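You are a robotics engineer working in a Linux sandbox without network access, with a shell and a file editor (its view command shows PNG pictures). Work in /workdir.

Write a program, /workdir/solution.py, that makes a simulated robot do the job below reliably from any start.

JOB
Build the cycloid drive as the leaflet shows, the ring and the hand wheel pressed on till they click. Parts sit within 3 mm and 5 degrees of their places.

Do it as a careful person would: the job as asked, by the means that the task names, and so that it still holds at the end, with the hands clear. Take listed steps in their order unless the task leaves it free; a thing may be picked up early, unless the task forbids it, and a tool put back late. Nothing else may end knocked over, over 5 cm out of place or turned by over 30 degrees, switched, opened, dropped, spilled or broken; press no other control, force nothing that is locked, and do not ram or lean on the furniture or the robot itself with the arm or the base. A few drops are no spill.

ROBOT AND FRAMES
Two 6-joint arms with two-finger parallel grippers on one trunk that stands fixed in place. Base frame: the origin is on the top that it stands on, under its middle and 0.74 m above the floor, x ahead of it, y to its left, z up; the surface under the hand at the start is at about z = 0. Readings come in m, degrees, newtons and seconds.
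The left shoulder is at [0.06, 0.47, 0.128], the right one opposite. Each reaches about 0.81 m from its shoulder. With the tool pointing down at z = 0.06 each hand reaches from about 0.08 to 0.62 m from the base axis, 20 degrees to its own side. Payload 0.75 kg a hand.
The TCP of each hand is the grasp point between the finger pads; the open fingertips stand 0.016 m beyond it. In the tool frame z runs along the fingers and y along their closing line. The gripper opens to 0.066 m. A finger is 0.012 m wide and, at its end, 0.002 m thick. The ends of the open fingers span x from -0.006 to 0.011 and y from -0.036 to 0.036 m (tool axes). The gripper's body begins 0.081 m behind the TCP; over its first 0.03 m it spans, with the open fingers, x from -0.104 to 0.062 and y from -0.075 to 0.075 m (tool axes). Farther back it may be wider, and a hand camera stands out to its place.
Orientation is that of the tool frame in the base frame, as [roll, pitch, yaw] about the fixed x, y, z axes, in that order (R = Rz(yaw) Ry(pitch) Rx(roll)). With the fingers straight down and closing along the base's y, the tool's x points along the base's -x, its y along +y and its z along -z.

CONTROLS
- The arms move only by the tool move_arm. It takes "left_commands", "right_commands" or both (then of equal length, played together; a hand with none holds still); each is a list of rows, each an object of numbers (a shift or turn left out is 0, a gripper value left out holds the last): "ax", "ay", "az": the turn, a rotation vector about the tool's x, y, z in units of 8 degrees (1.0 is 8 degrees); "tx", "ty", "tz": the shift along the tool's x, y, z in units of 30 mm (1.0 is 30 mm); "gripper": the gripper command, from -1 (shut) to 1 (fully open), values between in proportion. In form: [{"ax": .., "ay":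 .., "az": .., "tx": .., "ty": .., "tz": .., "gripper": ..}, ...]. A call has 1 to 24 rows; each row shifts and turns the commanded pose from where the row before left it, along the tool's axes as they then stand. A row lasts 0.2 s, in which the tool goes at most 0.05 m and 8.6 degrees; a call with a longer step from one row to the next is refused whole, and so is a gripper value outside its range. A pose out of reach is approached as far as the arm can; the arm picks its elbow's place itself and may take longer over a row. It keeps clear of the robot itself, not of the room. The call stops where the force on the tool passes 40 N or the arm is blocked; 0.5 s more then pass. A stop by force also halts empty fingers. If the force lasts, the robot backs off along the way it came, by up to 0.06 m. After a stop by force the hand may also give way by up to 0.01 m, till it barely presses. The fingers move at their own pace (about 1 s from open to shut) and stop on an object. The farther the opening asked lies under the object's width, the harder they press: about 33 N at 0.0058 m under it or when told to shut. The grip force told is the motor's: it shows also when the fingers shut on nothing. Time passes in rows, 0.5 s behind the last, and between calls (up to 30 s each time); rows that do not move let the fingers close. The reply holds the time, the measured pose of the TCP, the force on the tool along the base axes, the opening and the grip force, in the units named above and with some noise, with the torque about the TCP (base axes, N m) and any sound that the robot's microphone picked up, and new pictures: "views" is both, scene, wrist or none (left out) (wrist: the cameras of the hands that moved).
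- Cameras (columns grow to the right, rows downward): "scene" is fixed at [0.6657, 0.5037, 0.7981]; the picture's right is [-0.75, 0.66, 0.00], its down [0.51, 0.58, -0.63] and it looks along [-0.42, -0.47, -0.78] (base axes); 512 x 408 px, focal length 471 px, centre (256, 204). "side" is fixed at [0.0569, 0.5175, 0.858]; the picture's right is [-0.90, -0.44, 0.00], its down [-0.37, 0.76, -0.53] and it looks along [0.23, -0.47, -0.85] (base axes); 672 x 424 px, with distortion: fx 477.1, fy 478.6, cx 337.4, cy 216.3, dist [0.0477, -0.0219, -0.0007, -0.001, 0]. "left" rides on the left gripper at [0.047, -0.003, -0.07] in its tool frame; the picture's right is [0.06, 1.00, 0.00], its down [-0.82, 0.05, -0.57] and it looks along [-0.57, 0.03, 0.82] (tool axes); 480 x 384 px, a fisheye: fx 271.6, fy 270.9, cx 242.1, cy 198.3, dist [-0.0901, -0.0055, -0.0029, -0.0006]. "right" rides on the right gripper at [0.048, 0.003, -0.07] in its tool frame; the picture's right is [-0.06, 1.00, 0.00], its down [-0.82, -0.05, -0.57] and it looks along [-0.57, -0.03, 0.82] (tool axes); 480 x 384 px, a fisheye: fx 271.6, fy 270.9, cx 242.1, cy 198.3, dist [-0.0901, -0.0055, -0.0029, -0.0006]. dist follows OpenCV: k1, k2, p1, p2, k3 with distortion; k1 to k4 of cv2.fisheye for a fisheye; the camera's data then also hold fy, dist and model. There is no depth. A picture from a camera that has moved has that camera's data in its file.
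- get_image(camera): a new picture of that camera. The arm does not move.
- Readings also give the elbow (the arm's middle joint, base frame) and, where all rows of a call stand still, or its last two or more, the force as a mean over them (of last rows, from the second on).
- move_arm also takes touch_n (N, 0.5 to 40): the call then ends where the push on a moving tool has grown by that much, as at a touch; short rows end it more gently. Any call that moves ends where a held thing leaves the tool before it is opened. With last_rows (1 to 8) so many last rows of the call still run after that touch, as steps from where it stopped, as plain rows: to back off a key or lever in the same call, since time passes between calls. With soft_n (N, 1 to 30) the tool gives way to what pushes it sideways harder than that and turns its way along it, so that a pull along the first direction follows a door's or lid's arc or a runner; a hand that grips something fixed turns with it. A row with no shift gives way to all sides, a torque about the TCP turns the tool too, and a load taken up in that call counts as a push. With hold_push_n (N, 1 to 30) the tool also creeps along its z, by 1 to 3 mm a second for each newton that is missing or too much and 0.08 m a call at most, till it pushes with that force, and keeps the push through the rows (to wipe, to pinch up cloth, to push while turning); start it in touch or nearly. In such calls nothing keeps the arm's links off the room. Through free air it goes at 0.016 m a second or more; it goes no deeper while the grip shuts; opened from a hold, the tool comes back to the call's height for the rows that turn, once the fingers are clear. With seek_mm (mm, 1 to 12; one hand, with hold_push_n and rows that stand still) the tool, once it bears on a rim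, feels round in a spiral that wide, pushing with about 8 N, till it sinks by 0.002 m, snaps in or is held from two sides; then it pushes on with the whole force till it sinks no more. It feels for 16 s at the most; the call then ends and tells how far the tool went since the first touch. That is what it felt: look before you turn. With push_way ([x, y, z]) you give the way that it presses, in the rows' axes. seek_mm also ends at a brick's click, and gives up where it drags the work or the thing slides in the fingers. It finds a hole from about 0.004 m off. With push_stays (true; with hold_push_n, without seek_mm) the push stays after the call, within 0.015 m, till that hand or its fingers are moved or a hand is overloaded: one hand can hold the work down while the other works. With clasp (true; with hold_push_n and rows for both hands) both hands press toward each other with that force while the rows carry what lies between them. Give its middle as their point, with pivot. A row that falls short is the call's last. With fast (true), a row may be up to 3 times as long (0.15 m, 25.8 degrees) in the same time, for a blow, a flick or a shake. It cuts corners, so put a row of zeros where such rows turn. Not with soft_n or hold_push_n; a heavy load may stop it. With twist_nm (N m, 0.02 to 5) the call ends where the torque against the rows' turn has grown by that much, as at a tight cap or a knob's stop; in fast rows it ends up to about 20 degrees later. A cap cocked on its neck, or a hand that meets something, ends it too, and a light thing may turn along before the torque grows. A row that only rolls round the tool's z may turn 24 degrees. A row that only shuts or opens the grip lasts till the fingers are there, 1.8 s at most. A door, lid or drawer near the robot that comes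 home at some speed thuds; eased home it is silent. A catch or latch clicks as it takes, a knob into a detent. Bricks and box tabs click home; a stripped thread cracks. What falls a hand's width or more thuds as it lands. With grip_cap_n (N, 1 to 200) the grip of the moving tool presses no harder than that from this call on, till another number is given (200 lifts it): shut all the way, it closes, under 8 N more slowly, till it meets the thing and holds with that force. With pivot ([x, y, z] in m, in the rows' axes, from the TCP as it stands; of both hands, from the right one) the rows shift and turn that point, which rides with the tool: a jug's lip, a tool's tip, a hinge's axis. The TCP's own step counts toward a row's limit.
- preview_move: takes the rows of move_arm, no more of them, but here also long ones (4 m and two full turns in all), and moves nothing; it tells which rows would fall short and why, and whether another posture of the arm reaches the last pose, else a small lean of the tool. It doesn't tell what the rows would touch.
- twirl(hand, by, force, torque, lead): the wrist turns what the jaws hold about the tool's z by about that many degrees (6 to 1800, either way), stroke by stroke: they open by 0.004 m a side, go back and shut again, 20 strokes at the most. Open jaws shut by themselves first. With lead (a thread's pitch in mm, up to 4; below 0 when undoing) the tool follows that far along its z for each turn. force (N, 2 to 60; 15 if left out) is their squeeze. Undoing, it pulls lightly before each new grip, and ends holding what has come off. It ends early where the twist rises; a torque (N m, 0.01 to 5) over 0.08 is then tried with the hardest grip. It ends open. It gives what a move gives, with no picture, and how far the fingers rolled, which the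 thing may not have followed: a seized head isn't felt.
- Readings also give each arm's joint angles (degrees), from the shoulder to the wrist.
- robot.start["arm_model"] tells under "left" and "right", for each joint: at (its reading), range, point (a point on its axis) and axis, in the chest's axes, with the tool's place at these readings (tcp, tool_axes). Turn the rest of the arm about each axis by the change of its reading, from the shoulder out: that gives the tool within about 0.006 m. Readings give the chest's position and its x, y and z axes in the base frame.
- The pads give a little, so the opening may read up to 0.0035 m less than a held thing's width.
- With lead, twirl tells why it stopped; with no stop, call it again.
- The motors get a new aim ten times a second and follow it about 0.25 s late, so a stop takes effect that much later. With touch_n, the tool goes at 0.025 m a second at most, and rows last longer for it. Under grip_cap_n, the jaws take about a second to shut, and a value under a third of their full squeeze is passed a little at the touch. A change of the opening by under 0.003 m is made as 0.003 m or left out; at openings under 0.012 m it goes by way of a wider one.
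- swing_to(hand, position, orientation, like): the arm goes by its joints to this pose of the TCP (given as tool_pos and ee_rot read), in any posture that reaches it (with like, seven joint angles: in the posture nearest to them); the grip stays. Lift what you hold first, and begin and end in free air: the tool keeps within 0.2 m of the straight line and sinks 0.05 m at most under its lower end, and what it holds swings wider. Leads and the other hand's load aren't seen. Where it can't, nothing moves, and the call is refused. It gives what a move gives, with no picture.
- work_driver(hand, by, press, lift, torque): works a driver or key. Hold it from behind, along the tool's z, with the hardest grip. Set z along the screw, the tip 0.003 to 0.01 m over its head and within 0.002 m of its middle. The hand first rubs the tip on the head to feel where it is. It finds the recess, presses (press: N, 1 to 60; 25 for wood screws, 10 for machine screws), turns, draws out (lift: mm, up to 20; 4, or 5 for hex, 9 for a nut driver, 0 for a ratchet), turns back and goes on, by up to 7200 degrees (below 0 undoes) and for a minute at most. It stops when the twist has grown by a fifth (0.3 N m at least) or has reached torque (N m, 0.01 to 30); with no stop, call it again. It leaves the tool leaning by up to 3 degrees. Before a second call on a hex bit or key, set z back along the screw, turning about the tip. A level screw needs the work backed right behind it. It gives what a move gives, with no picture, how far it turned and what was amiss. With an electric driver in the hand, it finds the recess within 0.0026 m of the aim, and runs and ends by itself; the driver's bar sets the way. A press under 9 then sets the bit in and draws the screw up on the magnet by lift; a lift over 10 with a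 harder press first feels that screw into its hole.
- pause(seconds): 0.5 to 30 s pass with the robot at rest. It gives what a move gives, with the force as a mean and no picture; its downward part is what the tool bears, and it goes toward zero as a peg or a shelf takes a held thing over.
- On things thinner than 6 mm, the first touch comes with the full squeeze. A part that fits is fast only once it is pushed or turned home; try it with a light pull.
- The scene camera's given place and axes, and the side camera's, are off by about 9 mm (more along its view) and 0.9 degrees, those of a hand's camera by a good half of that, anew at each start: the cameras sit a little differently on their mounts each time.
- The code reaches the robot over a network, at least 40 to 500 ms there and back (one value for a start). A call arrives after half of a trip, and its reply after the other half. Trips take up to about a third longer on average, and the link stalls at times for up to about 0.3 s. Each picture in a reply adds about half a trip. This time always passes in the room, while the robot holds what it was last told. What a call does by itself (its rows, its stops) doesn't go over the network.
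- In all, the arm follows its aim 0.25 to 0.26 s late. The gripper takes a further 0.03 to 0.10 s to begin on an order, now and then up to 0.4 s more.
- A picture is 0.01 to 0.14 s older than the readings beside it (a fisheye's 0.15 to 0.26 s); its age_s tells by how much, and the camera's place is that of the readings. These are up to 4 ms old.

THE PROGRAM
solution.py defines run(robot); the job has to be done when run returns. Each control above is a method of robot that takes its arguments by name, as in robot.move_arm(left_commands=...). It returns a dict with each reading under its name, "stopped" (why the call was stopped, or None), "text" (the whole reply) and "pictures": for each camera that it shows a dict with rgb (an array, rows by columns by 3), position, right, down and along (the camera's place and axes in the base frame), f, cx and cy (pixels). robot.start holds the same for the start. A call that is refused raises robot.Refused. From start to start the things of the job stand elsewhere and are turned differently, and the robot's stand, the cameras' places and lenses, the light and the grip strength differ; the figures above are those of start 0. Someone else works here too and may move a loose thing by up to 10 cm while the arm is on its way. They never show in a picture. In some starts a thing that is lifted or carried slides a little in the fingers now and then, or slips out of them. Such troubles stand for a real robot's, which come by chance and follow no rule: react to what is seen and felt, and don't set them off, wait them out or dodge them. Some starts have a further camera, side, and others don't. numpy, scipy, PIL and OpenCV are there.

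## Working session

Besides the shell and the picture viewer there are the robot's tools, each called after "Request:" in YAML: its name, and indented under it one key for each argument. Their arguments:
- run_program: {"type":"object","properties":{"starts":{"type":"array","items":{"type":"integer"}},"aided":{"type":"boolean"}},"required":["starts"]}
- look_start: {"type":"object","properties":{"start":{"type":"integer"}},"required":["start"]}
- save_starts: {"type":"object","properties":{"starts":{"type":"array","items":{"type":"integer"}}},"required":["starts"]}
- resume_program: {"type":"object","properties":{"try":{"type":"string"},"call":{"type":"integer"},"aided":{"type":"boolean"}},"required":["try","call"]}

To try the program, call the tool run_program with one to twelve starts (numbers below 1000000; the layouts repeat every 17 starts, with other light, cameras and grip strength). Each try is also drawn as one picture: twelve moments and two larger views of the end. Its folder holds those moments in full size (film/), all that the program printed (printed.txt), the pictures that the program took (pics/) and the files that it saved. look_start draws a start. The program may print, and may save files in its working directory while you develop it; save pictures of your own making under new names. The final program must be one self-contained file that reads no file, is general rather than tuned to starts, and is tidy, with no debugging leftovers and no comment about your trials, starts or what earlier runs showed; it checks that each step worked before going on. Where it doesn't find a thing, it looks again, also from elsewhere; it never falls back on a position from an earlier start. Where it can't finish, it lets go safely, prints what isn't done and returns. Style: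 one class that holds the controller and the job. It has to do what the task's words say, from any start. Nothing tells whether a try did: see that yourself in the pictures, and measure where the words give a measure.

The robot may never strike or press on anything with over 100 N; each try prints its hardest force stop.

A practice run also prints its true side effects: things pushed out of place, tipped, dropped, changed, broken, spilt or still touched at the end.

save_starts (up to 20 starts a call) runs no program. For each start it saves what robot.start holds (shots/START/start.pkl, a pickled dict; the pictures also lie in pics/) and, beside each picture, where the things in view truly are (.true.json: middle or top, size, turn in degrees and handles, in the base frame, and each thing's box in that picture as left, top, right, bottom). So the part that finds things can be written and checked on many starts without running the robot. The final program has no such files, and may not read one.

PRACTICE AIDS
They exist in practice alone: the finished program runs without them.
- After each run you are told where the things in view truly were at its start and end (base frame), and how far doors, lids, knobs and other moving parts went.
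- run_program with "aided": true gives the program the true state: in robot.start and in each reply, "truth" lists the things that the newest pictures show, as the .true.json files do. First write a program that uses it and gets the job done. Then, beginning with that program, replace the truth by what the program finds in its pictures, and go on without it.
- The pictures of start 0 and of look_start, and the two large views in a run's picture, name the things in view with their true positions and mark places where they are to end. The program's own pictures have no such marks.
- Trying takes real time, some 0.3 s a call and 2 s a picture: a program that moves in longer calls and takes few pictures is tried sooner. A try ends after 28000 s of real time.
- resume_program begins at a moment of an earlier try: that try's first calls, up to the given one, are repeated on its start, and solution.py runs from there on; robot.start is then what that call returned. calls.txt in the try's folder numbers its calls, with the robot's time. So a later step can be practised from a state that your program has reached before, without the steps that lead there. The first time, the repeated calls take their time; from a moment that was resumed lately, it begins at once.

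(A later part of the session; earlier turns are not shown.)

```bash
cd /workdir; for s in 125 126 127 128 129 130 131 132; do echo "=== $s"; grep -E "DROP|EXAMINED|TROUBLE|SETDOWN|SET |STOPPED" runs/021_start$s/log.txt | sed -E 's/  +/ /g; s/\[ /[/g; s/ yaw / y/g; s/ tilt / t/g' | cut -c1-190 | head -48; done | head -230
```

```text
=== 125
[146 287s] DROP roller row 5 of 19
[148 289s] TROUBLE the roller is not held as it should be in ['add_part', 'insert', 'insert', 'watch']
[162 318s] EXAMINED ('[241.2 122. 39.2] y-9.4 t34.3', array([0. , -0.56, 0.83])) cpu 4 [([0.22, -0.022, 0.019], 0)]
[181 362s] EXAMINED ('[133.6 -55.8 40.4] y-29.9 t39.0', array([0.5 , 0.38, 0.78])) cpu 2 [([0.22, -0.022, 0.019], 0)]
[201 410s] EXAMINED ('[241.1 119.7 42.8] y-9.1 t34.8', array([0.01, -0.57, 0.82])) cpu 2 [([0.22, -0.022, 0.019], 0)]
[219 452s] EXAMINED None cpu 1 [([0.22, -0.022, 0.019], 0)]
[276 558s] EXAMINED ('[143. -128.3 -1.8] y3.4 t0.8', array([-0. , -0.01, 1. ])) cpu 4 [([0.148, -0.13, 0.009], 0)]
[301 626s] EXAMINED None cpu 1 [([0.22, -0.022, 0.019], 0)]
[362 740s] EXAMINED ('[381.1 185.4 15.8] y-7.5 t0.8', array([0.01, 0.01, 1. ])) cpu 5 [([0.383, 0.186, 0.024], 0)]
[375 770s] SETDOWN roller
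[386 787s] SET [341.2 58.4 0. ] y-27.3 t0.0 TRUE [344. 59. 0.] y129.0 t0
[433 868s] DROP roller row 1 of 8
[435 870s] TROUBLE the roller is not held as it should be in ['add_part', 'insert', 'insert', 'watch']
[449 900s] EXAMINED None cpu 2 [([0.22, -0.022, 0.019], 0), ([0.209, 0.047, 0.019], 0)]
[503 997s] EXAMINED ('[348.4 64.5 5.5] y-51.2 t81.2', array([0.85, 0.5 , 0.15])) cpu 5 [([0.358, 0.069, 0.008], 90)]
[519 1034s] SETDOWN roller
[531 1057s] SET [341.1 57.8 0. ] y-123.1 t0.0 TRUE [344. 64. 0.] y23.0 t0
[580 1144s] DROP roller row 1 of 12
[582 1146s] TROUBLE the roller is not held as it should be in ['add_part', 'insert', 'insert', 'watch']
[596 1175s] EXAMINED None cpu 1 [([0.22, -0.022, 0.019], 0), ([0.245, 0.062, 0.019], 0), ([0.209, 0.047, 0.019], 0)]
[653 1282s] EXAMINED ('[86.4 -131.6 11.3] y-70.7 t89.9', array([0.95, 0.33, 0. ])) cpu 2 [([0.1, -0.13, 0.008], 90)]
[665 1306s] SETDOWN roller
[676 1324s] SET [100.3 -118.5 0. ] y23.8 t0.0 TRUE [104. -121. 0.] y82.0 t0
[882 1710s] DROP disc row 0 of 17
[884 1713s] TROUBLE the disc is not held as it should be in ['add_part', 'insert', 'insert', 'watch']
[898 1740s] EXAMINED ('[234.4 16.7 10.3] y9.1 t0.8', array([-0.01, -0. , 1. ])) cpu 10 [([0.239, 0.017, 0.015], 0)]
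[973 1897s] DROP flange row 0 of 24
[976 1900s] TROUBLE the flange is not held as it should be in ['add_part', 'insert', 'insert', 'watch']
[990 1926s] EXAMINED None cpu 1 []
[1043 2020s] EXAMINED ('[329. -370.8 -0. ] y47.0 t0.9', array([-0.02, -0. , 1. ])) cpu 9 [([0.341, -0.374, 0.014], 0)]
[1084 2102s] TROUBLE the flange is not at its seat in ['finish', 'finish']
[1097 2130s] EXAMINED ('[238.6 16. 20.3] y77.4 t6.1', array([-0.05, 0.09, 0.99])) cpu 16 [([0.249, 0.016, 0.033], 5)]
[1113 2177s] SETDOWN flange
[1126 2199s] SET [341.1 38.9 0. ] y-42.9 t0.0 TRUE [340. 35. 0.] y-43.0 t0
[1172 2282s] DROP ring row 5 of 19
[1174 2284s] TROUBLE the ring is not held as it should be in ['add_part', 'insert', 'insert', 'watch']
[1188 2314s] EXAMINED ('[387.4 129.6 9.7] y7.8 t0.2', array([-0., -0., 1.])) cpu 29 []
[1258 2472s] DROP wheel row 0 of 18
[1260 2474s] TROUBLE the wheel is not held as it should be in ['add_part', 'insert', 'insert', 'watch']
[1274 2500s] EXAMINED ('[302.1 -19.4 -7.3] y18.6 t65.6', array([-0.91, -0.08, 0.41])) cpu 13 []
[1381 2710s] EXAMINED ('[202.4 -55. -6.7] y8.1 t92.0', array([-0.14, 0.99, -0.03])) cpu 13 []
[1410 2779s] EXAMINED ('[311.4 -16. -2.5] y170.2 t100.1', array([-0.97, -0.16, -0.17])) cpu 11 []
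[1435 2843s] EXAMINED ('[202.7 -54.5 -6.4] y8.7 t91.2', array([-0.15, 0.99, -0.02])) cpu 11 []
 STOPPED 1467 stopped in row 4 (left hand): the force on the tool passed its limit at 42 N (the readings are from after the stop); the commanded pose is now the measured one
[1467 2917s] TROUBLE the left arm was stopped: stopped in row 4 (left hand): the force on the tool passed its limit at 42 N (the readings are from after the stop); the commanded pose is now 
[1480 2943s] EXAMINED ('[294.6 -41. -5.8] y7.5 t98.5', array([-0.15, 0.98, -0.15])) cpu 12 []
[1498 2994s] EXAMINED ('[179.8 74.4 -5.5] y11.5 t89.9', array([0.2 , -0.98, 0. ])) cpu 12 []
[1545 3089s] TROUBLE the wheel is not held as it should be in ['find_missing', 'pick', 'pick', 'check_grip']
=== 126
[110 213s] DROP roller row 2 of 18
[112 214s] TROUBLE the roller is not held as it should be in ['add_part', 'insert', 'insert', 'watch']
[126 240s] EXAMINED None cpu 5 []
[175 325s] EXAMINED ('[-57.7 384.3 10.1] y-7.5 t87.6', array([-0.14, -0.99, 0.04])) cpu 2 [([-0.064, 0.373, 0.008], 90)]
[190 350s] SETDOWN roller
[201 368s] SET [101. 116.9 0. ] y75.2 t0.0 TRUE [96. 117. 0.] y12.0 t180
[411 716s] DROP roller row 0 of 14
[413 717s] TROUBLE the roller is not held as it should be in ['add_part', 'insert', 'insert', 'watch']
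[428 747s] EXAMINED None cpu 1 [([0.3, 0.134, 0.019], 180), ([0.332, 0.071, 0.019], 0), ([0.246, 0.09, 0.019], 0), ([0.301, 0.046, 0.019], 0), ([0.262, 0.125, 0.019], 0), ([0.331, 0.11, 0.01
[482 839s] EXAMINED None cpu 7 []
[495 878s] EXAMINED None cpu 6 [([0.477, 0.087, 0.009], 180)]
[505 908s] EXAMINED None cpu 7 []
[519 945s] EXAMINED None cpu 6 []
[519 945s] EXAMINED None cpu 0 []
[535 986s] EXAMINED ('[488. 89.8 0. ] y8.7 t10.4', array([-0.15, -0.1 , 0.98])) cpu 6 [([0.477, 0.087, 0.009], 180)]
[551 1024s] SETDOWN roller
[564 1043s] SET [400.9 -1.1 0. ] y-10.5 t0.0 TRUE [394. -1. 0.] y61.0 t180
[615 1128s] DROP cam row 17 of 24
[618 1132s] TROUBLE the cam is not held as it should be in ['add_part', 'insert', 'insert', 'watch']
[632 1158s] EXAMINED None cpu 11 []
[689 1263s] EXAMINED ('[260.7 -38.8 10.4] y-171.0 t65.1', array([-0.79, -0.44, 0.42])) cpu 25 [([0.236, -0.049, 0.018], 64)]
[704 1314s] SETDOWN cam
[715 1332s] SET [260.9 -39.1 0. ] y-172.1 t0.0 TRUE [253. -39. 0.] y-169.0 t0
[797 1488s] TROUBLE the bearing is not at its seat in ['finish', 'finish']
[810 1515s] EXAMINED ('[299.2 88.2 14.1] y-0.8 t19.0', array([-0.01, 0.33, 0.95])) cpu 3 [([0.292, 0.089, 0.022], 19)]
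[825 1545s] SETDOWN bearing
[836 1562s] SET [300.8 -1.1 0. ] y-0.8 t0.0 TRUE [295. -3. 0.] y47.0 t0
[974 1814s] DROP flange row 9 of 24
[977 1819s] TROUBLE the flange is not held as it should be in ['add_part', 'insert', 'insert', 'watch']
[992 1851s] EXAMINED None cpu 1 []
[1049 1952s] EXAMINED ('[196.8 -110.6 -1.7] y111.4 t0.4', array([-0.01, 0. , 1. ])) cpu 13 [([0.197, -0.108, 0.014], 0)]
[1103 2056s] DROP ring row 4 of 20
[1105 2058s] TROUBLE the ring is not held as it should be in ['add_part', 'insert', 'insert', 'watch']
[1119 2085s] EXAMINED ('[421.9 255.2 9.2] y14.5 t0.0', array([0., -0., 1.])) cpu 29 []
=== 127
[464 850s] DROP flange row 4 of 22
[466 852s] TROUBLE the flange is not held as it should be in ['add_part', 'insert', 'insert', 'watch']
[481 883s] EXAMINED None cpu 1 []
[538 991s] EXAMINED ('[44.6 -118.4 0.2] y34.1 t1.0', array([-0.01, 0.01, 1. ])) cpu 15 [([0.04, -0.118, 0.014], 180)]
[564 1073s] EXAMINED None cpu 1 []
[621 1177s] EXAMINED ('[44.4 -118.4 0.2] y34.0 t0.8', array([-0.01, 0. , 1. ])) cpu 13 [([0.04, -0.118, 0.014], 180)]
[647 1257s] EXAMINED None cpu 1 []
[705 1361s] EXAMINED None cpu 15 [([0.04, -0.118, 0.014], 180)]
[705 1361s] TROUBLE a flange is nowhere to be seen in ['find_missing']
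[719 1407s] EXAMINED None cpu 1 []
[776 1515s] EXAMINED ('[44.6 -118.8 -0.3] y33.9 t1.6', array([-0.02, 0.02, 1. ])) cpu 16 [([0.04, -0.118, 0.014], 180)]
[832 1678s] EXAMINED None cpu 1 []
[889 1782s] EXAMINED ('[44.5 -118.8 0.1] y34.0 t1.9', array([-0.02, 0.03, 1. ])) cpu 15 [([0.04, -0.118, 0.014], 180)]
[915 1865s] EXAMINED None cpu 1 []
[973 1970s] EXAMINED ('[46. -118. -9.] y34.2 t4.7', array([-0.08, -0.03, 1. ])) cpu 15 [([0.04, -0.118, 0.014], 180)]
[991 2028s] EXAMINED None cpu 1 []
[1049 2136s] EXAMINED ('[45.2 -117.4 -8.5] y34.1 t3.9', array([-0.05, -0.05, 1. ])) cpu 15 [([0.04, -0.118, 0.014], 180)]
[1067 2195s] EXAMINED None cpu 1 []
[1124 2300s] EXAMINED ('[43.9 -118.1 -6. ] y33.9 t1.6', array([0.02, -0.02, 1. ])) cpu 14 [([0.04, -0.118, 0.014], 180)]
[1142 2359s] EXAMINED None cpu 1 []
[1199 2463s] EXAMINED ('[46. -117.7 -9.3] y34.2 t4.8', array([-0.08, -0.03, 1. ])) cpu 15 [([0.04, -0.118, 0.014], 180)]
[1217 2522s] EXAMINED None cpu 1 []
[1274 2629s] EXAMINED ('[44.6 -118.8 -0. ] y33.9 t2.0', array([-0.02, 0.03, 1. ])) cpu 17 [([0.04, -0.118, 0.014], 180)]
[1300 2713s] EXAMINED None cpu 1 []
[1358 2819s] EXAMINED ('[44.4 -118.7 -0.1] y33.8 t1.0', array([-0.02, -0. , 1. ])) cpu 15 [([0.04, -0.118, 0.014], 180)]
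[1384 2902s] EXAMINED None cpu 1 []
[1442 3007s] EXAMINED ('[45.7 -117.9 -8.2] y34.0 t4.1', array([-0.06, -0.03, 1. ])) cpu 15 [([0.04, -0.118, 0.014], 180)]
[1460 3066s] EXAMINED None cpu 1 []
[1518 3174s] EXAMINED ('[45.1 -117.6 -8.6] y33.9 t3.7', array([-0.04, -0.05, 1. ])) cpu 16 [([0.04, -0.118, 0.014], 180)]
[1536 3235s] EXAMINED None cpu 1 []
[1593 3340s] EXAMINED ('[44.3 -118.7 -0.3] y33.8 t0.7', array([-0.01, 0. , 1. ])) cpu 16 [([0.04, -0.118, 0.014], 180)]
[1619 3424s] EXAMINED None cpu 1 []
[1676 3528s] EXAMINED ('[45.8 -118.2 -9.9] y34.1 t4.5', array([-0.08, -0.02, 1. ])) cpu 15 [([0.04, -0.118, 0.014], 180)]
[1694 3586s] EXAMINED None cpu 1 []
[1751 3694s] EXAMINED ('[45.2 -117.4 -9. ] y33.9 t3.9', array([-0.05, -0.05, 1. ])) cpu 16 [([0.04, -0.118, 0.014], 180)]
[1769 3755s] EXAMINED None cpu 1 []
[1827 3861s] EXAMINED ('[44.2 -118.9 -6.4] y33.8 t0.8', array([0.01, 0.01, 1. ])) cpu 16 [([0.04, -0.118, 0.014], 180)]
[1845 3922s] EXAMINED None cpu 1 []
[1903 4026s] EXAMINED None cpu 15 [([0.04, -0.118, 0.014], 180)]
[1903 4026s] TROUBLE a flange is nowhere to be seen in ['find_missing']
[1917 4072s] EXAMINED None cpu 1 []
[1974 4180s] EXAMINED ('[44.7 -117.9 -8.7] y34.0 t2.9', array([-0.04, -0.04, 1. ])) cpu 16 [([0.04, -0.118, 0.014], 180)]
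[1992 4240s] EXAMINED None cpu 1 []
[2049 4346s] EXAMINED ('[43.8 -118.5 -6.5] y33.8 t1.3', array([0.02, -0.01, 1. ])) cpu 16 [([0.04, -0.118, 0.014], 180)]
[2067 4406s] EXAMINED None cpu 1 []
[2124 4511s] EXAMINED None cpu 17 [([0.04, -0.118, 0.014], 180)]
[2124 4511s] TROUBLE a flange is nowhere to be seen in ['find_missing']
=== 128
[115 235s] DROP roller row 7 of 15
[117 237s] TROUBLE the roller is not held as it should be in ['add_part', 'insert', 'insert', 'watch']
[131 265s] EXAMINED None cpu 2 []
[185 366s] EXAMINED ('[237.4 66.9 9.4] y78.1 t93.4', array([-0.92, 0.39, -0.06])) cpu 4 [([0.226, 0.072, 0.008], 90)]
[201 402s] SETDOWN roller
[212 421s] SET [221. 77.2 0. ] y98.6 t0.0 TRUE [223. 88. 0.] y16.0 t180
[413 778s] DROP roller row 11 of 17
[415 780s] TROUBLE the roller is not held as it should be in ['add_part', 'insert', 'insert', 'watch']
[429 810s] EXAMINED ('[216.5 -66.5 10.7] y3.1 t1.2', array([0. , 0.02, 1. ])) cpu 3 [([0.24, -0.024, 0.019], 0), ([0.153, -0.038, 0.019], 180), ([0.205, -0.085, 0.019], 0), ([0.211, 0.002, 0
[441 835s] SETDOWN roller
[452 854s] SET [281.2 -38.6 0. ] y-37.1 t0.0 TRUE [279. -36. 0.] y143.0 t0
[498 940s] DROP cam row 12 of 24
[501 944s] TROUBLE the cam is not held as it should be in ['add_part', 'insert', 'insert', 'watch']
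[515 973s] EXAMINED ('[237.7 -165.9 9.9] y132.5 t89.2', array([0.79, 0.61, 0.01])) cpu 42 []
[530 1029s] SETDOWN cam
[542 1050s] SET [299.8 -19.1 0. ] y134.5 t0.0 TRUE [293. -12. 0.] y132.0 t0
[616 1185s] DROP disc row 2 of 17
[618 1187s] TROUBLE the disc is not held as it should be in ['add_part', 'insert', 'insert', 'watch']
[632 1214s] EXAMINED None cpu 7 []
[689 1321s] EXAMINED ('[293.6 -221.5 5.3] y6.7 t9.6', array([-0.08, 0.15, 0.99])) cpu 9 [([0.293, -0.217, 0.011], 10)]
[704 1363s] SETDOWN disc
[715 1384s] SET [340.8 -99.1 0. ] y6.6 t0.0 TRUE [340. -96. 47.] y-53.0 t1
[739 1445s] EXAMINED None cpu 2 [([0.186, -0.011, 0.107], 18)]
[796 1547s] EXAMINED None cpu 0 [([0.411, -0.24, 0.109], 15)]
[808 1574s] EXAMINED None cpu 0 []
[818 1598s] EXAMINED None cpu 0 []
[828 1623s] EXAMINED None cpu 1 []
[838 1647s] EXAMINED None cpu 1 []
[846 1665s] EXAMINED None cpu 17 [([0.456, -0.398, 0.107], 18)]
[846 1665s] TROUBLE a disc is nowhere to be seen in ['find_missing']
[859 1709s] EXAMINED None cpu 3 [([0.187, -0.012, 0.107], 18)]
[916 1816s] EXAMINED None cpu 8 [([0.456, -0.306, 0.107], 18)]
[927 1849s] EXAMINED None cpu 0 []
[939 1879s] EXAMINED None cpu 8 [([0.462, -0.148, 0.107], 17)]
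[949 1911s] EXAMINED None cpu 0 [([0.358, -0.007, 0.108], 17)]
[959 1936s] EXAMINED None cpu 0 []
[972 1966s] EXAMINED None cpu 0 [([0.379, -0.155, 0.108], 14)]
[972 1966s] TROUBLE a disc is nowhere to be seen in ['find_missing']
[985 1993s] EXAMINED None cpu 3 [([0.186, -0.012, 0.105], 18)]
[1042 2099s] EXAMINED None cpu 9 [([0.17, 0.083, 0.107], 17)]
[1052 2132s] EXAMINED None cpu 0 [([0.379, 0.004, 0.108], 17)]
[1063 2157s] EXAMINED None cpu 16 []
[1074 2199s] EXAMINED None cpu 0 []
[1087 2229s] EXAMINED None cpu 0 [([0.357, -0.166, 0.108], 14)]
[1100 2263s] EXAMINED None cpu 1 []
[1100 2263s] TROUBLE a disc is nowhere to be seen in ['find_missing']
[1113 2291s] EXAMINED None cpu 1 []
[1167 2386s] EXAMINED None cpu 2 [([0.236, 0.023, 0.107], 17)]
=== 129
[248 502s] DROP roller row 0 of 13
[250 504s] TROUBLE the roller is not held as it should be in ['add_part', 'insert', 'insert', 'watch']
[264 532s] EXAMINED ('[435.3 45.8 15.9] y0.2 t54.7', array([0.82, 0. , 0.58])) cpu 5 [([0.349, 0.07, 0.019], 0), ([0.303, 0.016, 0.019], 0), ([0.313, 0.054, 0.019], 0), ([0.383, 0.05, 0.019]
[284 587s] EXAMINED ('[436.7 0.1 15. ] y-0.1 t57.9', array([0.85, 0.01, 0.53])) cpu 6 [([0.349, 0.07, 0.019], 0), ([0.303, 0.016, 0.019], 0), ([0.313, 0.054, 0.019], 0), ([0.383, 0.05, 0.019
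[300 628s] EXAMINED ('[415.3 44.5 48. ] y-0.0 t57.4', array([0.84, -0. , 0.54])) cpu 6 [([0.349, 0.07, 0.019], 0), ([0.303, 0.016, 0.019], 0), ([0.313, 0.054, 0.019], 0), ([0.383, 0.05, 0.01
[317 677s] EXAMINED ('[415.2 44.7 47.5] y0.1 t57.2', array([0.84, 0. , 0.54])) cpu 5 [([0.349, 0.07, 0.019], 0), ([0.303, 0.016, 0.019], 0), ([0.313, 0.054, 0.019], 0), ([0.383, 0.05, 0.019]
[334 725s] EXAMINED ('[415.8 44.7 46.9] y-29.2 t57.5', array([0.84, 0.01, 0.54])) cpu 6 [([0.349, 0.07, 0.019], 0), ([0.303, 0.016, 0.019], 0), ([0.313, 0.054, 0.019], 0), ([0.383, 0.05, 0.0
[351 772s] EXAMINED ('[432. 4.8 22. ] y-1.0 t57.8', array([0.85, 0. , 0.53])) cpu 6 [([0.349, 0.07, 0.019], 0), ([0.303, 0.016, 0.019], 0), ([0.313, 0.054, 0.019], 0), ([0.383, 0.05, 0.019],
[368 820s] EXAMINED ('[415.5 44.4 48.1] y0.4 t57.5', array([0.84, 0.01, 0.54])) cpu 6 [([0.349, 0.07, 0.019], 0), ([0.303, 0.016, 0.019], 0), ([0.313, 0.054, 0.019], 0), ([0.383, 0.05, 0.019
[386 871s] EXAMINED ('[432.8 -9.4 20.7] y31.2 t58.1', array([0.85, 0. , 0.53])) cpu 6 [([0.349, 0.07, 0.019], 0), ([0.303, 0.016, 0.019], 0), ([0.313, 0.054, 0.019], 0), ([0.383, 0.05, 0.019
[405 923s] EXAMINED ('[413.9 27.1 51.8] y0.9 t51.4', array([0.78, 0.02, 0.62])) cpu 6 [([0.349, 0.07, 0.019], 0), ([0.303, 0.016, 0.019], 0), ([0.313, 0.054, 0.019], 0), ([0.383, 0.05, 0.019
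[425 978s] EXAMINED ('[415.8 44.7 46.9] y-25.1 t57.3', array([0.84, 0.01, 0.54])) cpu 6 [([0.349, 0.07, 0.019], 0), ([0.303, 0.016, 0.019], 0), ([0.313, 0.054, 0.019], 0), ([0.383, 0.05, 0.0
[442 1026s] EXAMINED ('[415.6 44.5 47.9] y0.4 t57.5', array([0.84, 0.01, 0.54])) cpu 7 [([0.349, 0.07, 0.019], 0), ([0.303, 0.016, 0.019], 0), ([0.313, 0.054, 0.019], 0), ([0.383, 0.05, 0.01
[459 1075s] EXAMINED ('[432.3 6.5 22.2] y-0.1 t58.0', array([0.85, -0. , 0.53])) cpu 6 [([0.349, 0.07, 0.019], 0), ([0.303, 0.016, 0.019], 0), ([0.313, 0.054, 0.019], 0), ([0.383, 0.05, 0.01
[477 1125s] EXAMINED ('[432.1 6.9 21.8] y0.2 t58.6', array([0.85, 0. , 0.52])) cpu 6 [([0.349, 0.07, 0.019], 0), ([0.303, 0.016, 0.019], 0), ([0.313, 0.054, 0.019], 0), ([0.383, 0.05, 0.019]
[494 1173s] EXAMINED ('[419.2 40.8 49.6] y-16.6 t60.7', array([0.66, 0.57, 0.49])) cpu 6 [([0.349, 0.07, 0.019], 0), ([0.303, 0.016, 0.019], 0), ([0.313, 0.054, 0.019], 0), ([0.383, 0.05, 0.
[511 1220s] EXAMINED ('[431.4 3.4 22.9] y-0.5 t58.8', array([0.86, 0. , 0.52])) cpu 5 [([0.349, 0.07, 0.019], 0), ([0.303, 0.016, 0.019], 0), ([0.313, 0.054, 0.019], 0), ([0.383, 0.05, 0.019
[528 1267s] EXAMINED ('[432.1 4.8 22. ] y0.5 t58.1', array([0.85, 0.02, 0.53])) cpu 5 [([0.349, 0.07, 0.019], 0), ([0.303, 0.016, 0.019], 0), ([0.313, 0.054, 0.019], 0), ([0.383, 0.05, 0.019
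[545 1316s] EXAMINED ('[411.1 47.7 54.2] y0.2 t57.4', array([0.84, 0. , 0.54])) cpu 6 [([0.349, 0.07, 0.019], 0), ([0.303, 0.016, 0.019], 0), ([0.313, 0.054, 0.019], 0), ([0.383, 0.05, 0.019
[562 1364s] EXAMINED ('[432.9 7.6 21.1] y27.2 t59.1', array([0.86, 0.01, 0.51])) cpu 6 [([0.349, 0.07, 0.019], 0), ([0.303, 0.016, 0.019], 0), ([0.313, 0.054, 0.019], 0), ([0.383, 0.05, 0.01
[579 1412s] EXAMINED ('[410.6 43.7 55.3] y0.5 t57.8', array([0.85, 0.02, 0.53])) cpu 6 [([0.349, 0.07, 0.019], 0), ([0.303, 0.016, 0.019], 0), ([0.313, 0.054, 0.019], 0), ([0.383, 0.05, 0.01
[597 1461s] EXAMINED ('[437.3 2.9 14.1] y-0.3 t57.6', array([0.84, 0. , 0.54])) cpu 6 [([0.349, 0.07, 0.019], 0), ([0.303, 0.016, 0.019], 0), ([0.313, 0.054, 0.019], 0), ([0.383, 0.05, 0.019
[597 1461s] TROUBLE the fallen roller is out of reach in ['find_missing', 'rescue', 'rescue']
[610 1498s] EXAMINED ('[415.6 44.6 47.7] y0.5 t57.4', array([0.84, 0.01, 0.54])) cpu 6 [([0.349, 0.07, 0.019], 0), ([0.303, 0.016, 0.019], 0), ([0.313, 0.054, 0.019], 0), ([0.383, 0.05, 0.01
[629 1550s] EXAMINED ('[433.5 -9.6 20. ] y-0.1 t58.1', array([0.85, 0. , 0.53])) cpu 6 [([0.349, 0.07, 0.019], 0), ([0.303, 0.016, 0.019], 0), ([0.313, 0.054, 0.019], 0), ([0.383, 0.05, 0.01
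[648 1602s] EXAMINED ('[386.9 53.5 4.8] y-1.4 t22.0', array([-0.13, -0.35, 0.93])) cpu 6 [([0.349, 0.07, 0.019], 0), ([0.303, 0.016, 0.019], 0), ([0.313, 0.054, 0.019], 0), ([0.383, 0.05, 0.
[664 1642s] SETDOWN roller
[678 1671s] SET [259.9 41.3 0. ] y-81.0 t0.0 TRUE [260. 44. 0.] y-124.0 t0
[798 1906s] DROP cam row 2 of 20
[800 1908s] TROUBLE the cam is not held as it should be in ['add_part', 'insert', 'insert', 'watch']
[815 1941s] EXAMINED None cpu 1 []
[872 2055s] EXAMINED ('[119.9 -136. 9.4] y8.6 t92.2', array([-0.13, 0.99, -0.04])) cpu 27 [([0.121, -0.114, 0.009], 92)]
[891 2120s] SETDOWN cam
[902 2141s] SET [120.3 78.8 0. ] y-13.1 t0.0 TRUE [108. 82. -4.] y-153.0 t91
[925 2200s] EXAMINED None cpu 1 []
[980 2306s] EXAMINED ('[118.2 62.4 10.4] y-128.1 t95.4', array([-0.46, 0.88, -0.09])) cpu 28 [([0.108, 0.082, 0.01], 91)]
[993 2359s] SETDOWN cam
[994 2360s] TROUBLE there is no place to put the cam down in ['find_missing', 'set_down', 'set_down']
[996 2364s] SETDOWN cam
[997 2365s] TROUBLE there is no place to put the cam down in ['free_hands', 'free_hands', 'set_down', 'set_down']
[999 2368s] SETDOWN cam
[1000 2370s] TROUBLE there is no place to put the cam down in ['free_hands', 'free_hands', 'set_down', 'set_down']
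[1002 2373s] SETDOWN cam
[1003 2374s] TROUBLE there is no place to put the cam down in ['free_hands', 'free_hands', 'set_down', 'set_down']
[1005 2378s] SETDOWN cam
[1006 2379s] TROUBLE there is no place to put the cam down in ['free_hands', 'free_hands', 'set_down', 'set_down']
[1008 2383s] SETDOWN cam
[1009 2384s] TROUBLE there is no place to put the cam down in ['free_hands', 'free_hands', 'set_down', 'set_down']
```

```bash
cd /workdir; cat dev/lib.py; for s in 130 131 132; do echo "=== $s"; grep -E "DROP|EXAMINED|TROUBLE|SETDOWN|SET |STOPPED" runs/021_start$s/log.txt | sed -E 's/  +/ /g; s/\[ /[/g; s/ yaw / y/g; s/ tilt / t/g; s/array//' | cut -c1-130 | head -42; done; cat dev/ed.py
```

```text
import pickle,json,glob,sys,time
exec(open('/workdir/dev/p1_tools.py').read()+open('/workdir/dev/p2_parts.py').read())
np.set_printoptions(precision=3,suppress=True,linewidth=170)
NAMES={'drive base':'base','roller':'roller','eccentric cam':'cam','cam bearing':'bearing','lobed disc':'disc','output flange':'flange','pin ring':'ring','hand wheel':'wheel','leaflet':'leaflet'}
def truth_of(s):
    out={}
    for f in glob.glob(f'/workdir/shots/{s%17}/pics/*.true.json'):
        for t in json.load(open(f))['things']:
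            if t['name'] in NAMES: out[(NAMES[t['name']],tuple(t['centre']))]=t
    return out
def paint(v,edges=None,T=None,good=None,sc=2,im=None):
    if im is None: im=cv2.resize((255*(v.rgb[...,::-1]/255)**0.75).astype(np.uint8),None,fx=sc,fy=sc,interpolation=cv2.INTER_CUBIC)
    if edges is not None:
        for k,p in enumerate((project(v,carry(T,edges[:,:3]))+0.5)*sc-0.5): cv2.circle(im,tuple(np.round(p*16).astype(int)),13,(0,0,255) if good is None or good[k] else (255,255,0),-1,cv2.LINE_AA,4)
    return im
def crop(im,v,T,sc,size,z=0.):
    c=(project(v,carry(T,np.array([0,0,z])))*sc).astype(int); p=cv2.copyMakeBorder(im,size,size,size,size,0); c=np.clip(c,0,np.array(im.shape[1::-1]))
    return p[c[1]+size//2:c[1]+size//2+size,c[0]+size//2:c[0]+size//2+size].copy()
def sheet(ims,cols,path='/workdir/dev/g.png'):
    ims=list(ims)
    while len(ims)%cols: ims.append(np.zeros_like(ims[0]))
    cv2.imwrite(path,np.vstack([np.hstack(ims[i:i+cols]) for i in range(0,len(ims),cols)]))
def load(run):
    V,F,M=pickle.load(open(glob.glob(f'/workdir/runs/{run}')[0]+'/dev.pkl','rb')); return V,F,M
def mkview(d):
    v=Record(**d); v.rgb=cv2.imdecode(d['rgb'],1).astype(np.float32); v.fisheye=True; v.colours=None; return v
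=== 130
[137 290s] DROP roller row 7 of 13
[139 292s] TROUBLE the roller is not held as it should be in ['add_part', 'insert', 'insert', 'watch']
[153 320s] EXAMINED ('[296. -66.1 16.4] y32.9 t87.7', ([-0.56, 0.83, 0.04])) cpu 4 [([0.289, -0.058, 0.018], 90), ([0.371, -0.066,
[210 434s] SETDOWN roller
[223 462s] SET [260.9 -17.2 0. ] y-67.3 t0.0 TRUE [258. -17. 0.] y-78.0 t180
[302 616s] DROP roller row 10 of 19
[304 619s] TROUBLE the roller is not held as it should be in ['add_part', 'insert', 'insert', 'watch']
[319 652s] EXAMINED ('[339.6 -121.9 23.7] y-10.6 t5.0', ([0.05, -0.07, 1. ])) cpu 4 [([0.34, -0.129, 0.019], 180), ([0.372, -0.066
[333 686s] SETDOWN roller
[344 706s] SET [241.3 -55.4 0. ] y38.7 t0.0 TRUE [242. -55. 0.] y-39.0 t180
[396 806s] DROP roller row 6 of 21
[398 809s] TROUBLE the roller is not held as it should be in ['add_part', 'insert', 'insert', 'watch']
[413 842s] EXAMINED ('[305.1 -112.7 25.1] y8.5 t4.5', ([0.03, -0.07, 1. ])) cpu 5 [([0.302, -0.119, 0.019], 180), ([0.372, -0.067,
[431 891s] EXAMINED None cpu 1 [([0.302, -0.119, 0.019], 180), ([0.372, -0.067, 0.019], 0), ([0.342, -0.041, 0.019], 0)]
[488 1005s] EXAMINED ('[223.4 79.1 5.2] y28.5 t81.5', ([-0.49, 0.86, 0.15])) cpu 4 [([0.215, 0.087, 0.008], 90), ([0.277, 0.153, 0
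[506 1049s] SETDOWN roller
[518 1072s] SET [220.9 79.5 0. ] y118.5 t0.0 TRUE [221. 82. 0.] y105.0 t180
[630 1288s] DROP cam row 2 of 15
[632 1290s] TROUBLE the cam is not held as it should be in ['add_part', 'insert', 'insert', 'watch']
[647 1323s] EXAMINED ('[213.3 41.4 6.4] y150.7 t39.1', ([0.31, -0.55, 0.78])) cpu 22 []
[658 1366s] TROUBLE the cam is not held as it should be in ['find_missing', 'pick', 'pick', 'check_grip']
[672 1396s] EXAMINED None cpu 23 []
[729 1531s] EXAMINED ('[206.1 48.3 -0.4] y-44.9 t0.6', ([-0.01, 0. , 1. ])) cpu 13 [([0.205, 0.047, 0.021], 0)]
[803 1688s] TROUBLE the bearing is not at its seat in ['finish', 'finish']
[816 1717s] EXAMINED ('[334.7 -90. 15. ] y1.6 t20.5', ([0.26, 0.24, 0.94])) cpu 3 [([0.334, -0.087, 0.022], 21)]
[827 1742s] SETDOWN bearing
[841 1768s] SET [320.5 2.3 0. ] y-98.4 t0.0 TRUE [317. 4. 0.] y-128.0 t0
[1048 2169s] DROP wheel row 5 of 19
[1050 2171s] TROUBLE the wheel is not held as it should be in ['add_part', 'insert', 'insert', 'watch']
[1064 2199s] EXAMINED ('[391.4 -135.5 -8. ] y14.4 t70.3', ([-0.3 , 0.89, 0.34])) cpu 11 []
[1081 2254s] EXAMINED ('[263.9 -53.5 -8.4] y4.9 t78.7', ([0.96, 0.19, 0.2 ])) cpu 11 []
[1097 2301s] EXAMINED ('[389.3 -134.4 -8.5] y12.8 t65.0', ([-0.23, 0.88, 0.42])) cpu 11 []
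[1124 2366s] EXAMINED ('[265. -53.4 -8.3] y19.6 t75.0', ([0.95, 0.18, 0.26])) cpu 12 []
 STOPPED 1133 stopped in row 4 (right hand): the force on the tool passed its limit at 47 N (the readings are from after the stop)
[1133 2394s] TROUBLE the right arm was stopped: stopped in row 4 (right hand): the force on the tool passed its limit at 47 N (the
[1146 2424s] EXAMINED ('[399.2 -121.2 -7.9] y21.1 t65.6', ([-0.91, -0.1 , 0.41])) cpu 12 []
[1165 2479s] EXAMINED ('[264.9 -53.2 -8.1] y3.9 t76.3', ([0.95, 0.2 , 0.24])) cpu 12 []
 STOPPED 1174 stopped in row 5 (right hand): the force on the tool passed its limit at 43 N (the readings are from after the stop)
[1174 2506s] TROUBLE the right arm was stopped: stopped in row 5 (right hand): the force on the tool passed its limit at 43 N (the
[1187 2537s] EXAMINED ('[388.8 -136.2 -8.7] y11.0 t68.9', ([-0.18, 0.92, 0.36])) cpu 12 []
[1214 2602s] EXAMINED ('[263.2 -54. -8.3] y-15.0 t80.8', ([0.96, 0.23, 0.16])) cpu 10 []
 STOPPED 1233 stopped in row 5 (left hand): the force on the tool passed its limit at 43 N (the readings are from after the stop);
=== 131
[145 301s] DROP roller row 0 of 14
[147 303s] TROUBLE the roller is not held as it should be in ['add_part', 'insert', 'insert', 'watch']
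[161 334s] EXAMINED None cpu 4 [([0.312, -0.005, 0.019], 0)]
[215 443s] EXAMINED ('[346.2 91. -2.8] y9.7 t1.0', ([-0.02, 0. , 1. ])) cpu 5 [([0.345, 0.088, 0.009], 0)]
[270 555s] DROP roller row 8 of 14
[272 558s] TROUBLE the roller is not held as it should be in ['add_part', 'insert', 'insert', 'watch']
[287 591s] EXAMINED ('[326. -10.5 21.2] y-48.3 t90.7', ([0.73, 0.68, -0.01])) cpu 4 [([0.312, -0.005, 0.019], 0), ([0.332, -0.005,
[300 622s] SETDOWN roller
[311 644s] SET [301.1 58.7 0. ] y-32.5 t0.0 TRUE [296. 58. 0.] y-165.0 t180
[538 1086s] DROP bearing row 0 of 23
[540 1089s] TROUBLE the bearing is not held as it should be in ['add_part', 'insert', 'insert', 'watch']
[554 1117s] EXAMINED None cpu 1 []
[611 1226s] EXAMINED ('[232.1 -357.1 -1.4] y0.5 t0.3', ([0., 0., 1.])) cpu 6 [([0.23, -0.358, 0.005], 0)]
[815 1632s] DROP wheel row 6 of 15
[817 1634s] TROUBLE the wheel is not held as it should be in ['add_part', 'insert', 'insert', 'watch']
[831 1663s] EXAMINED ('[241. -66.4 -1. ] y-2.7 t1.0', ([0.01, 0.01, 1. ])) cpu 12 []
[867 1740s] TROUBLE the wheel does not go on in ['add_part', 'insert', 'insert']
[869 1744s] SETDOWN wheel
[881 1763s] SET [240.5 -38.5 0. ] y-4.5 t0.0 TRUE [240. -39. 0.] y175.0 t0
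=== 132
[246 473s] DROP roller row 3 of 22
[248 475s] TROUBLE the roller is not held as it should be in ['add_part', 'insert', 'insert', 'watch']
[262 505s] EXAMINED None cpu 5 [([0.307, 0.058, 0.019], 0), ([0.346, 0.054, 0.019], 0), ([0.285, -0.009, 0.019], 0), ([0.28, 0.03,
[320 619s] EXAMINED ('[219.4 239.9 9.6] y35.0 t89.8', ([-0.58, 0.82, 0. ])) cpu 2 [([0.207, 0.246, 0.008], 90)]
[333 644s] SETDOWN roller
[344 663s] SET [220.6 98.5 0. ] y-85.9 t0.0 TRUE [209. 88. 0.] y162.0 t0
[422 804s] DROP roller row 6 of 11
[424 806s] TROUBLE the roller is not held as it should be in ['add_part', 'insert', 'insert', 'watch']
[438 836s] EXAMINED ('[339.4 11.2 16.5] y97.9 t88.2', ([0.97, 0.25, 0.03])) cpu 6 [([0.319, -0.029, 0.019], 0), ([0.307, 0.058, 0.
[456 879s] SETDOWN roller
[467 898s] SET [241.2 17.7 0. ] y-28.4 t0.0 TRUE [228. 24. 0.] y23.0 t0
[515 991s] DROP cam row 14 of 23
[517 993s] TROUBLE the cam is not held as it should be in ['add_part', 'insert', 'insert', 'watch']
[531 1021s] EXAMINED ('[264.3 -51.2 3.3] y-70.0 t4.8', ([0.08, 0. , 1. ])) cpu 30 []
[545 1077s] SETDOWN cam
[556 1093s] SET [261.5 -79.2 0. ] y-70.6 t0.0 TRUE [257. -83. 0.] y-110.0 t0
[803 1567s] DROP ring row 1 of 18
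[805 1569s] TROUBLE the ring is not held as it should be in ['add_part', 'insert', 'insert', 'watch']
[819 1599s] EXAMINED ('[333.3 175.9 23.1] y9.3 t13.4', ([0.17, -0.16, 0.97])) cpu 11 []
[835 1643s] EXAMINED ('[332.7 175.4 23.3] y10.1 t11.7', ([0.11, -0.17, 0.98])) cpu 11 []
[851 1688s] EXAMINED ('[333.8 176.3 22.6] y9.6 t13.9', ([0.17, -0.17, 0.97])) cpu 11 []
[867 1732s] EXAMINED ('[332.4 174.5 24. ] y9.9 t12.8', ([0.15, -0.16, 0.98])) cpu 11 []
[883 1775s] EXAMINED ('[332.7 175.8 22.6] y11.2 t12.1', ([0.11, -0.18, 0.98])) cpu 11 []
[899 1821s] EXAMINED ('[332.4 175.1 23.7] y10.6 t12.0', ([0.11, -0.17, 0.98])) cpu 11 []
[915 1866s] EXAMINED ('[332.4 174.8 23.7] y9.8 t12.1', ([0.13, -0.17, 0.98])) cpu 12 []
[931 1910s] EXAMINED ('[332.5 175.8 22.5] y9.7 t12.2', ([0.11, -0.18, 0.98])) cpu 9 []
[947 1953s] EXAMINED ('[332.4 175.8 22.3] y9.9 t12.4', ([0.13, -0.17, 0.98])) cpu 9 []
[963 1996s] EXAMINED ('[332.3 175.1 23.4] y11.5 t11.9', ([0.11, -0.17, 0.98])) cpu 11 []
[979 2041s] EXAMINED ('[332.5 175.6 22.8] y9.9 t12.1', ([0.12, -0.17, 0.98])) cpu 11 []
[995 2086s] EXAMINED ('[332.3 174.9 23.7] y10.4 t11.9', ([0.12, -0.17, 0.98])) cpu 11 []
[1011 2132s] EXAMINED ('[332.5 176. 22.7] y10.0 t12.4', ([0.11, -0.19, 0.98])) cpu 11 []
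[1027 2177s] EXAMINED ('[332.3 175. 23.4] y10.1 t12.1', ([0.13, -0.16, 0.98])) cpu 10 []
[1043 2220s] EXAMINED ('[332.7 176.2 22. ] y9.7 t12.4', ([0.12, -0.18, 0.98])) cpu 11 []
[1059 2265s] EXAMINED ('[332.3 175.6 22.6] y10.7 t12.0', ([0.11, -0.18, 0.98])) cpu 10 []
[1075 2310s] EXAMINED ('[332.3 175.4 23.1] y9.9 t12.1', ([0.12, -0.17, 0.98])) cpu 11 []
[1091 2355s] EXAMINED ('[333.4 176.1 22.5] y9.6 t13.3', ([0.17, -0.16, 0.97])) cpu 11 []
[1107 2399s] EXAMINED ('[332.5 175.7 22.4] y9.8 t12.4', ([0.13, -0.17, 0.98])) cpu 11 []
[1123 2443s] EXAMINED ('[332.6 176.3 22.1] y10.7 t12.3', ([0.1 , -0.19, 0.98])) cpu 10 []
[1139 2488s] EXAMINED ('[332.9 177.1 20.2] y10.7 t11.8', ([0.09, -0.18, 0.98])) cpu 12 []
[1155 2534s] EXAMINED ('[332.5 175.9 22. ] y11.5 t11.9', ([0.11, -0.17, 0.98])) cpu 12 []
[1171 2580s] EXAMINED ('[332.5 174.9 23.8] y11.5 t12.9', ([0.13, -0.18, 0.97])) cpu 11 []
[1187 2625s] EXAMINED ('[332.1 174.9 22.9] y9.9 t11.5', ([0.13, -0.16, 0.98])) cpu 12 []
P1,P2,P3,P4=('/workdir/dev/p1_tools.py','/workdir/dev/p2_parts.py','/workdir/dev/p3_class.py','/workdir/dev/p4_job.py')
H='/workdir/dev/hooks.py'
def sub(path,old,new):
    s=open(path).read(); assert s.count(old)==1,(path,old[:60],s.count(old)); open(path,'w').write(s.replace(old,new))
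def between(path,a,b,new):
    s=open(path).read(); assert s.count(a)==1,(a,s.count(a)); i=s.index(a); j=s.index(b,i) if b else len(s); open(path,'w').write(s[:i]+new+s[j:])
```

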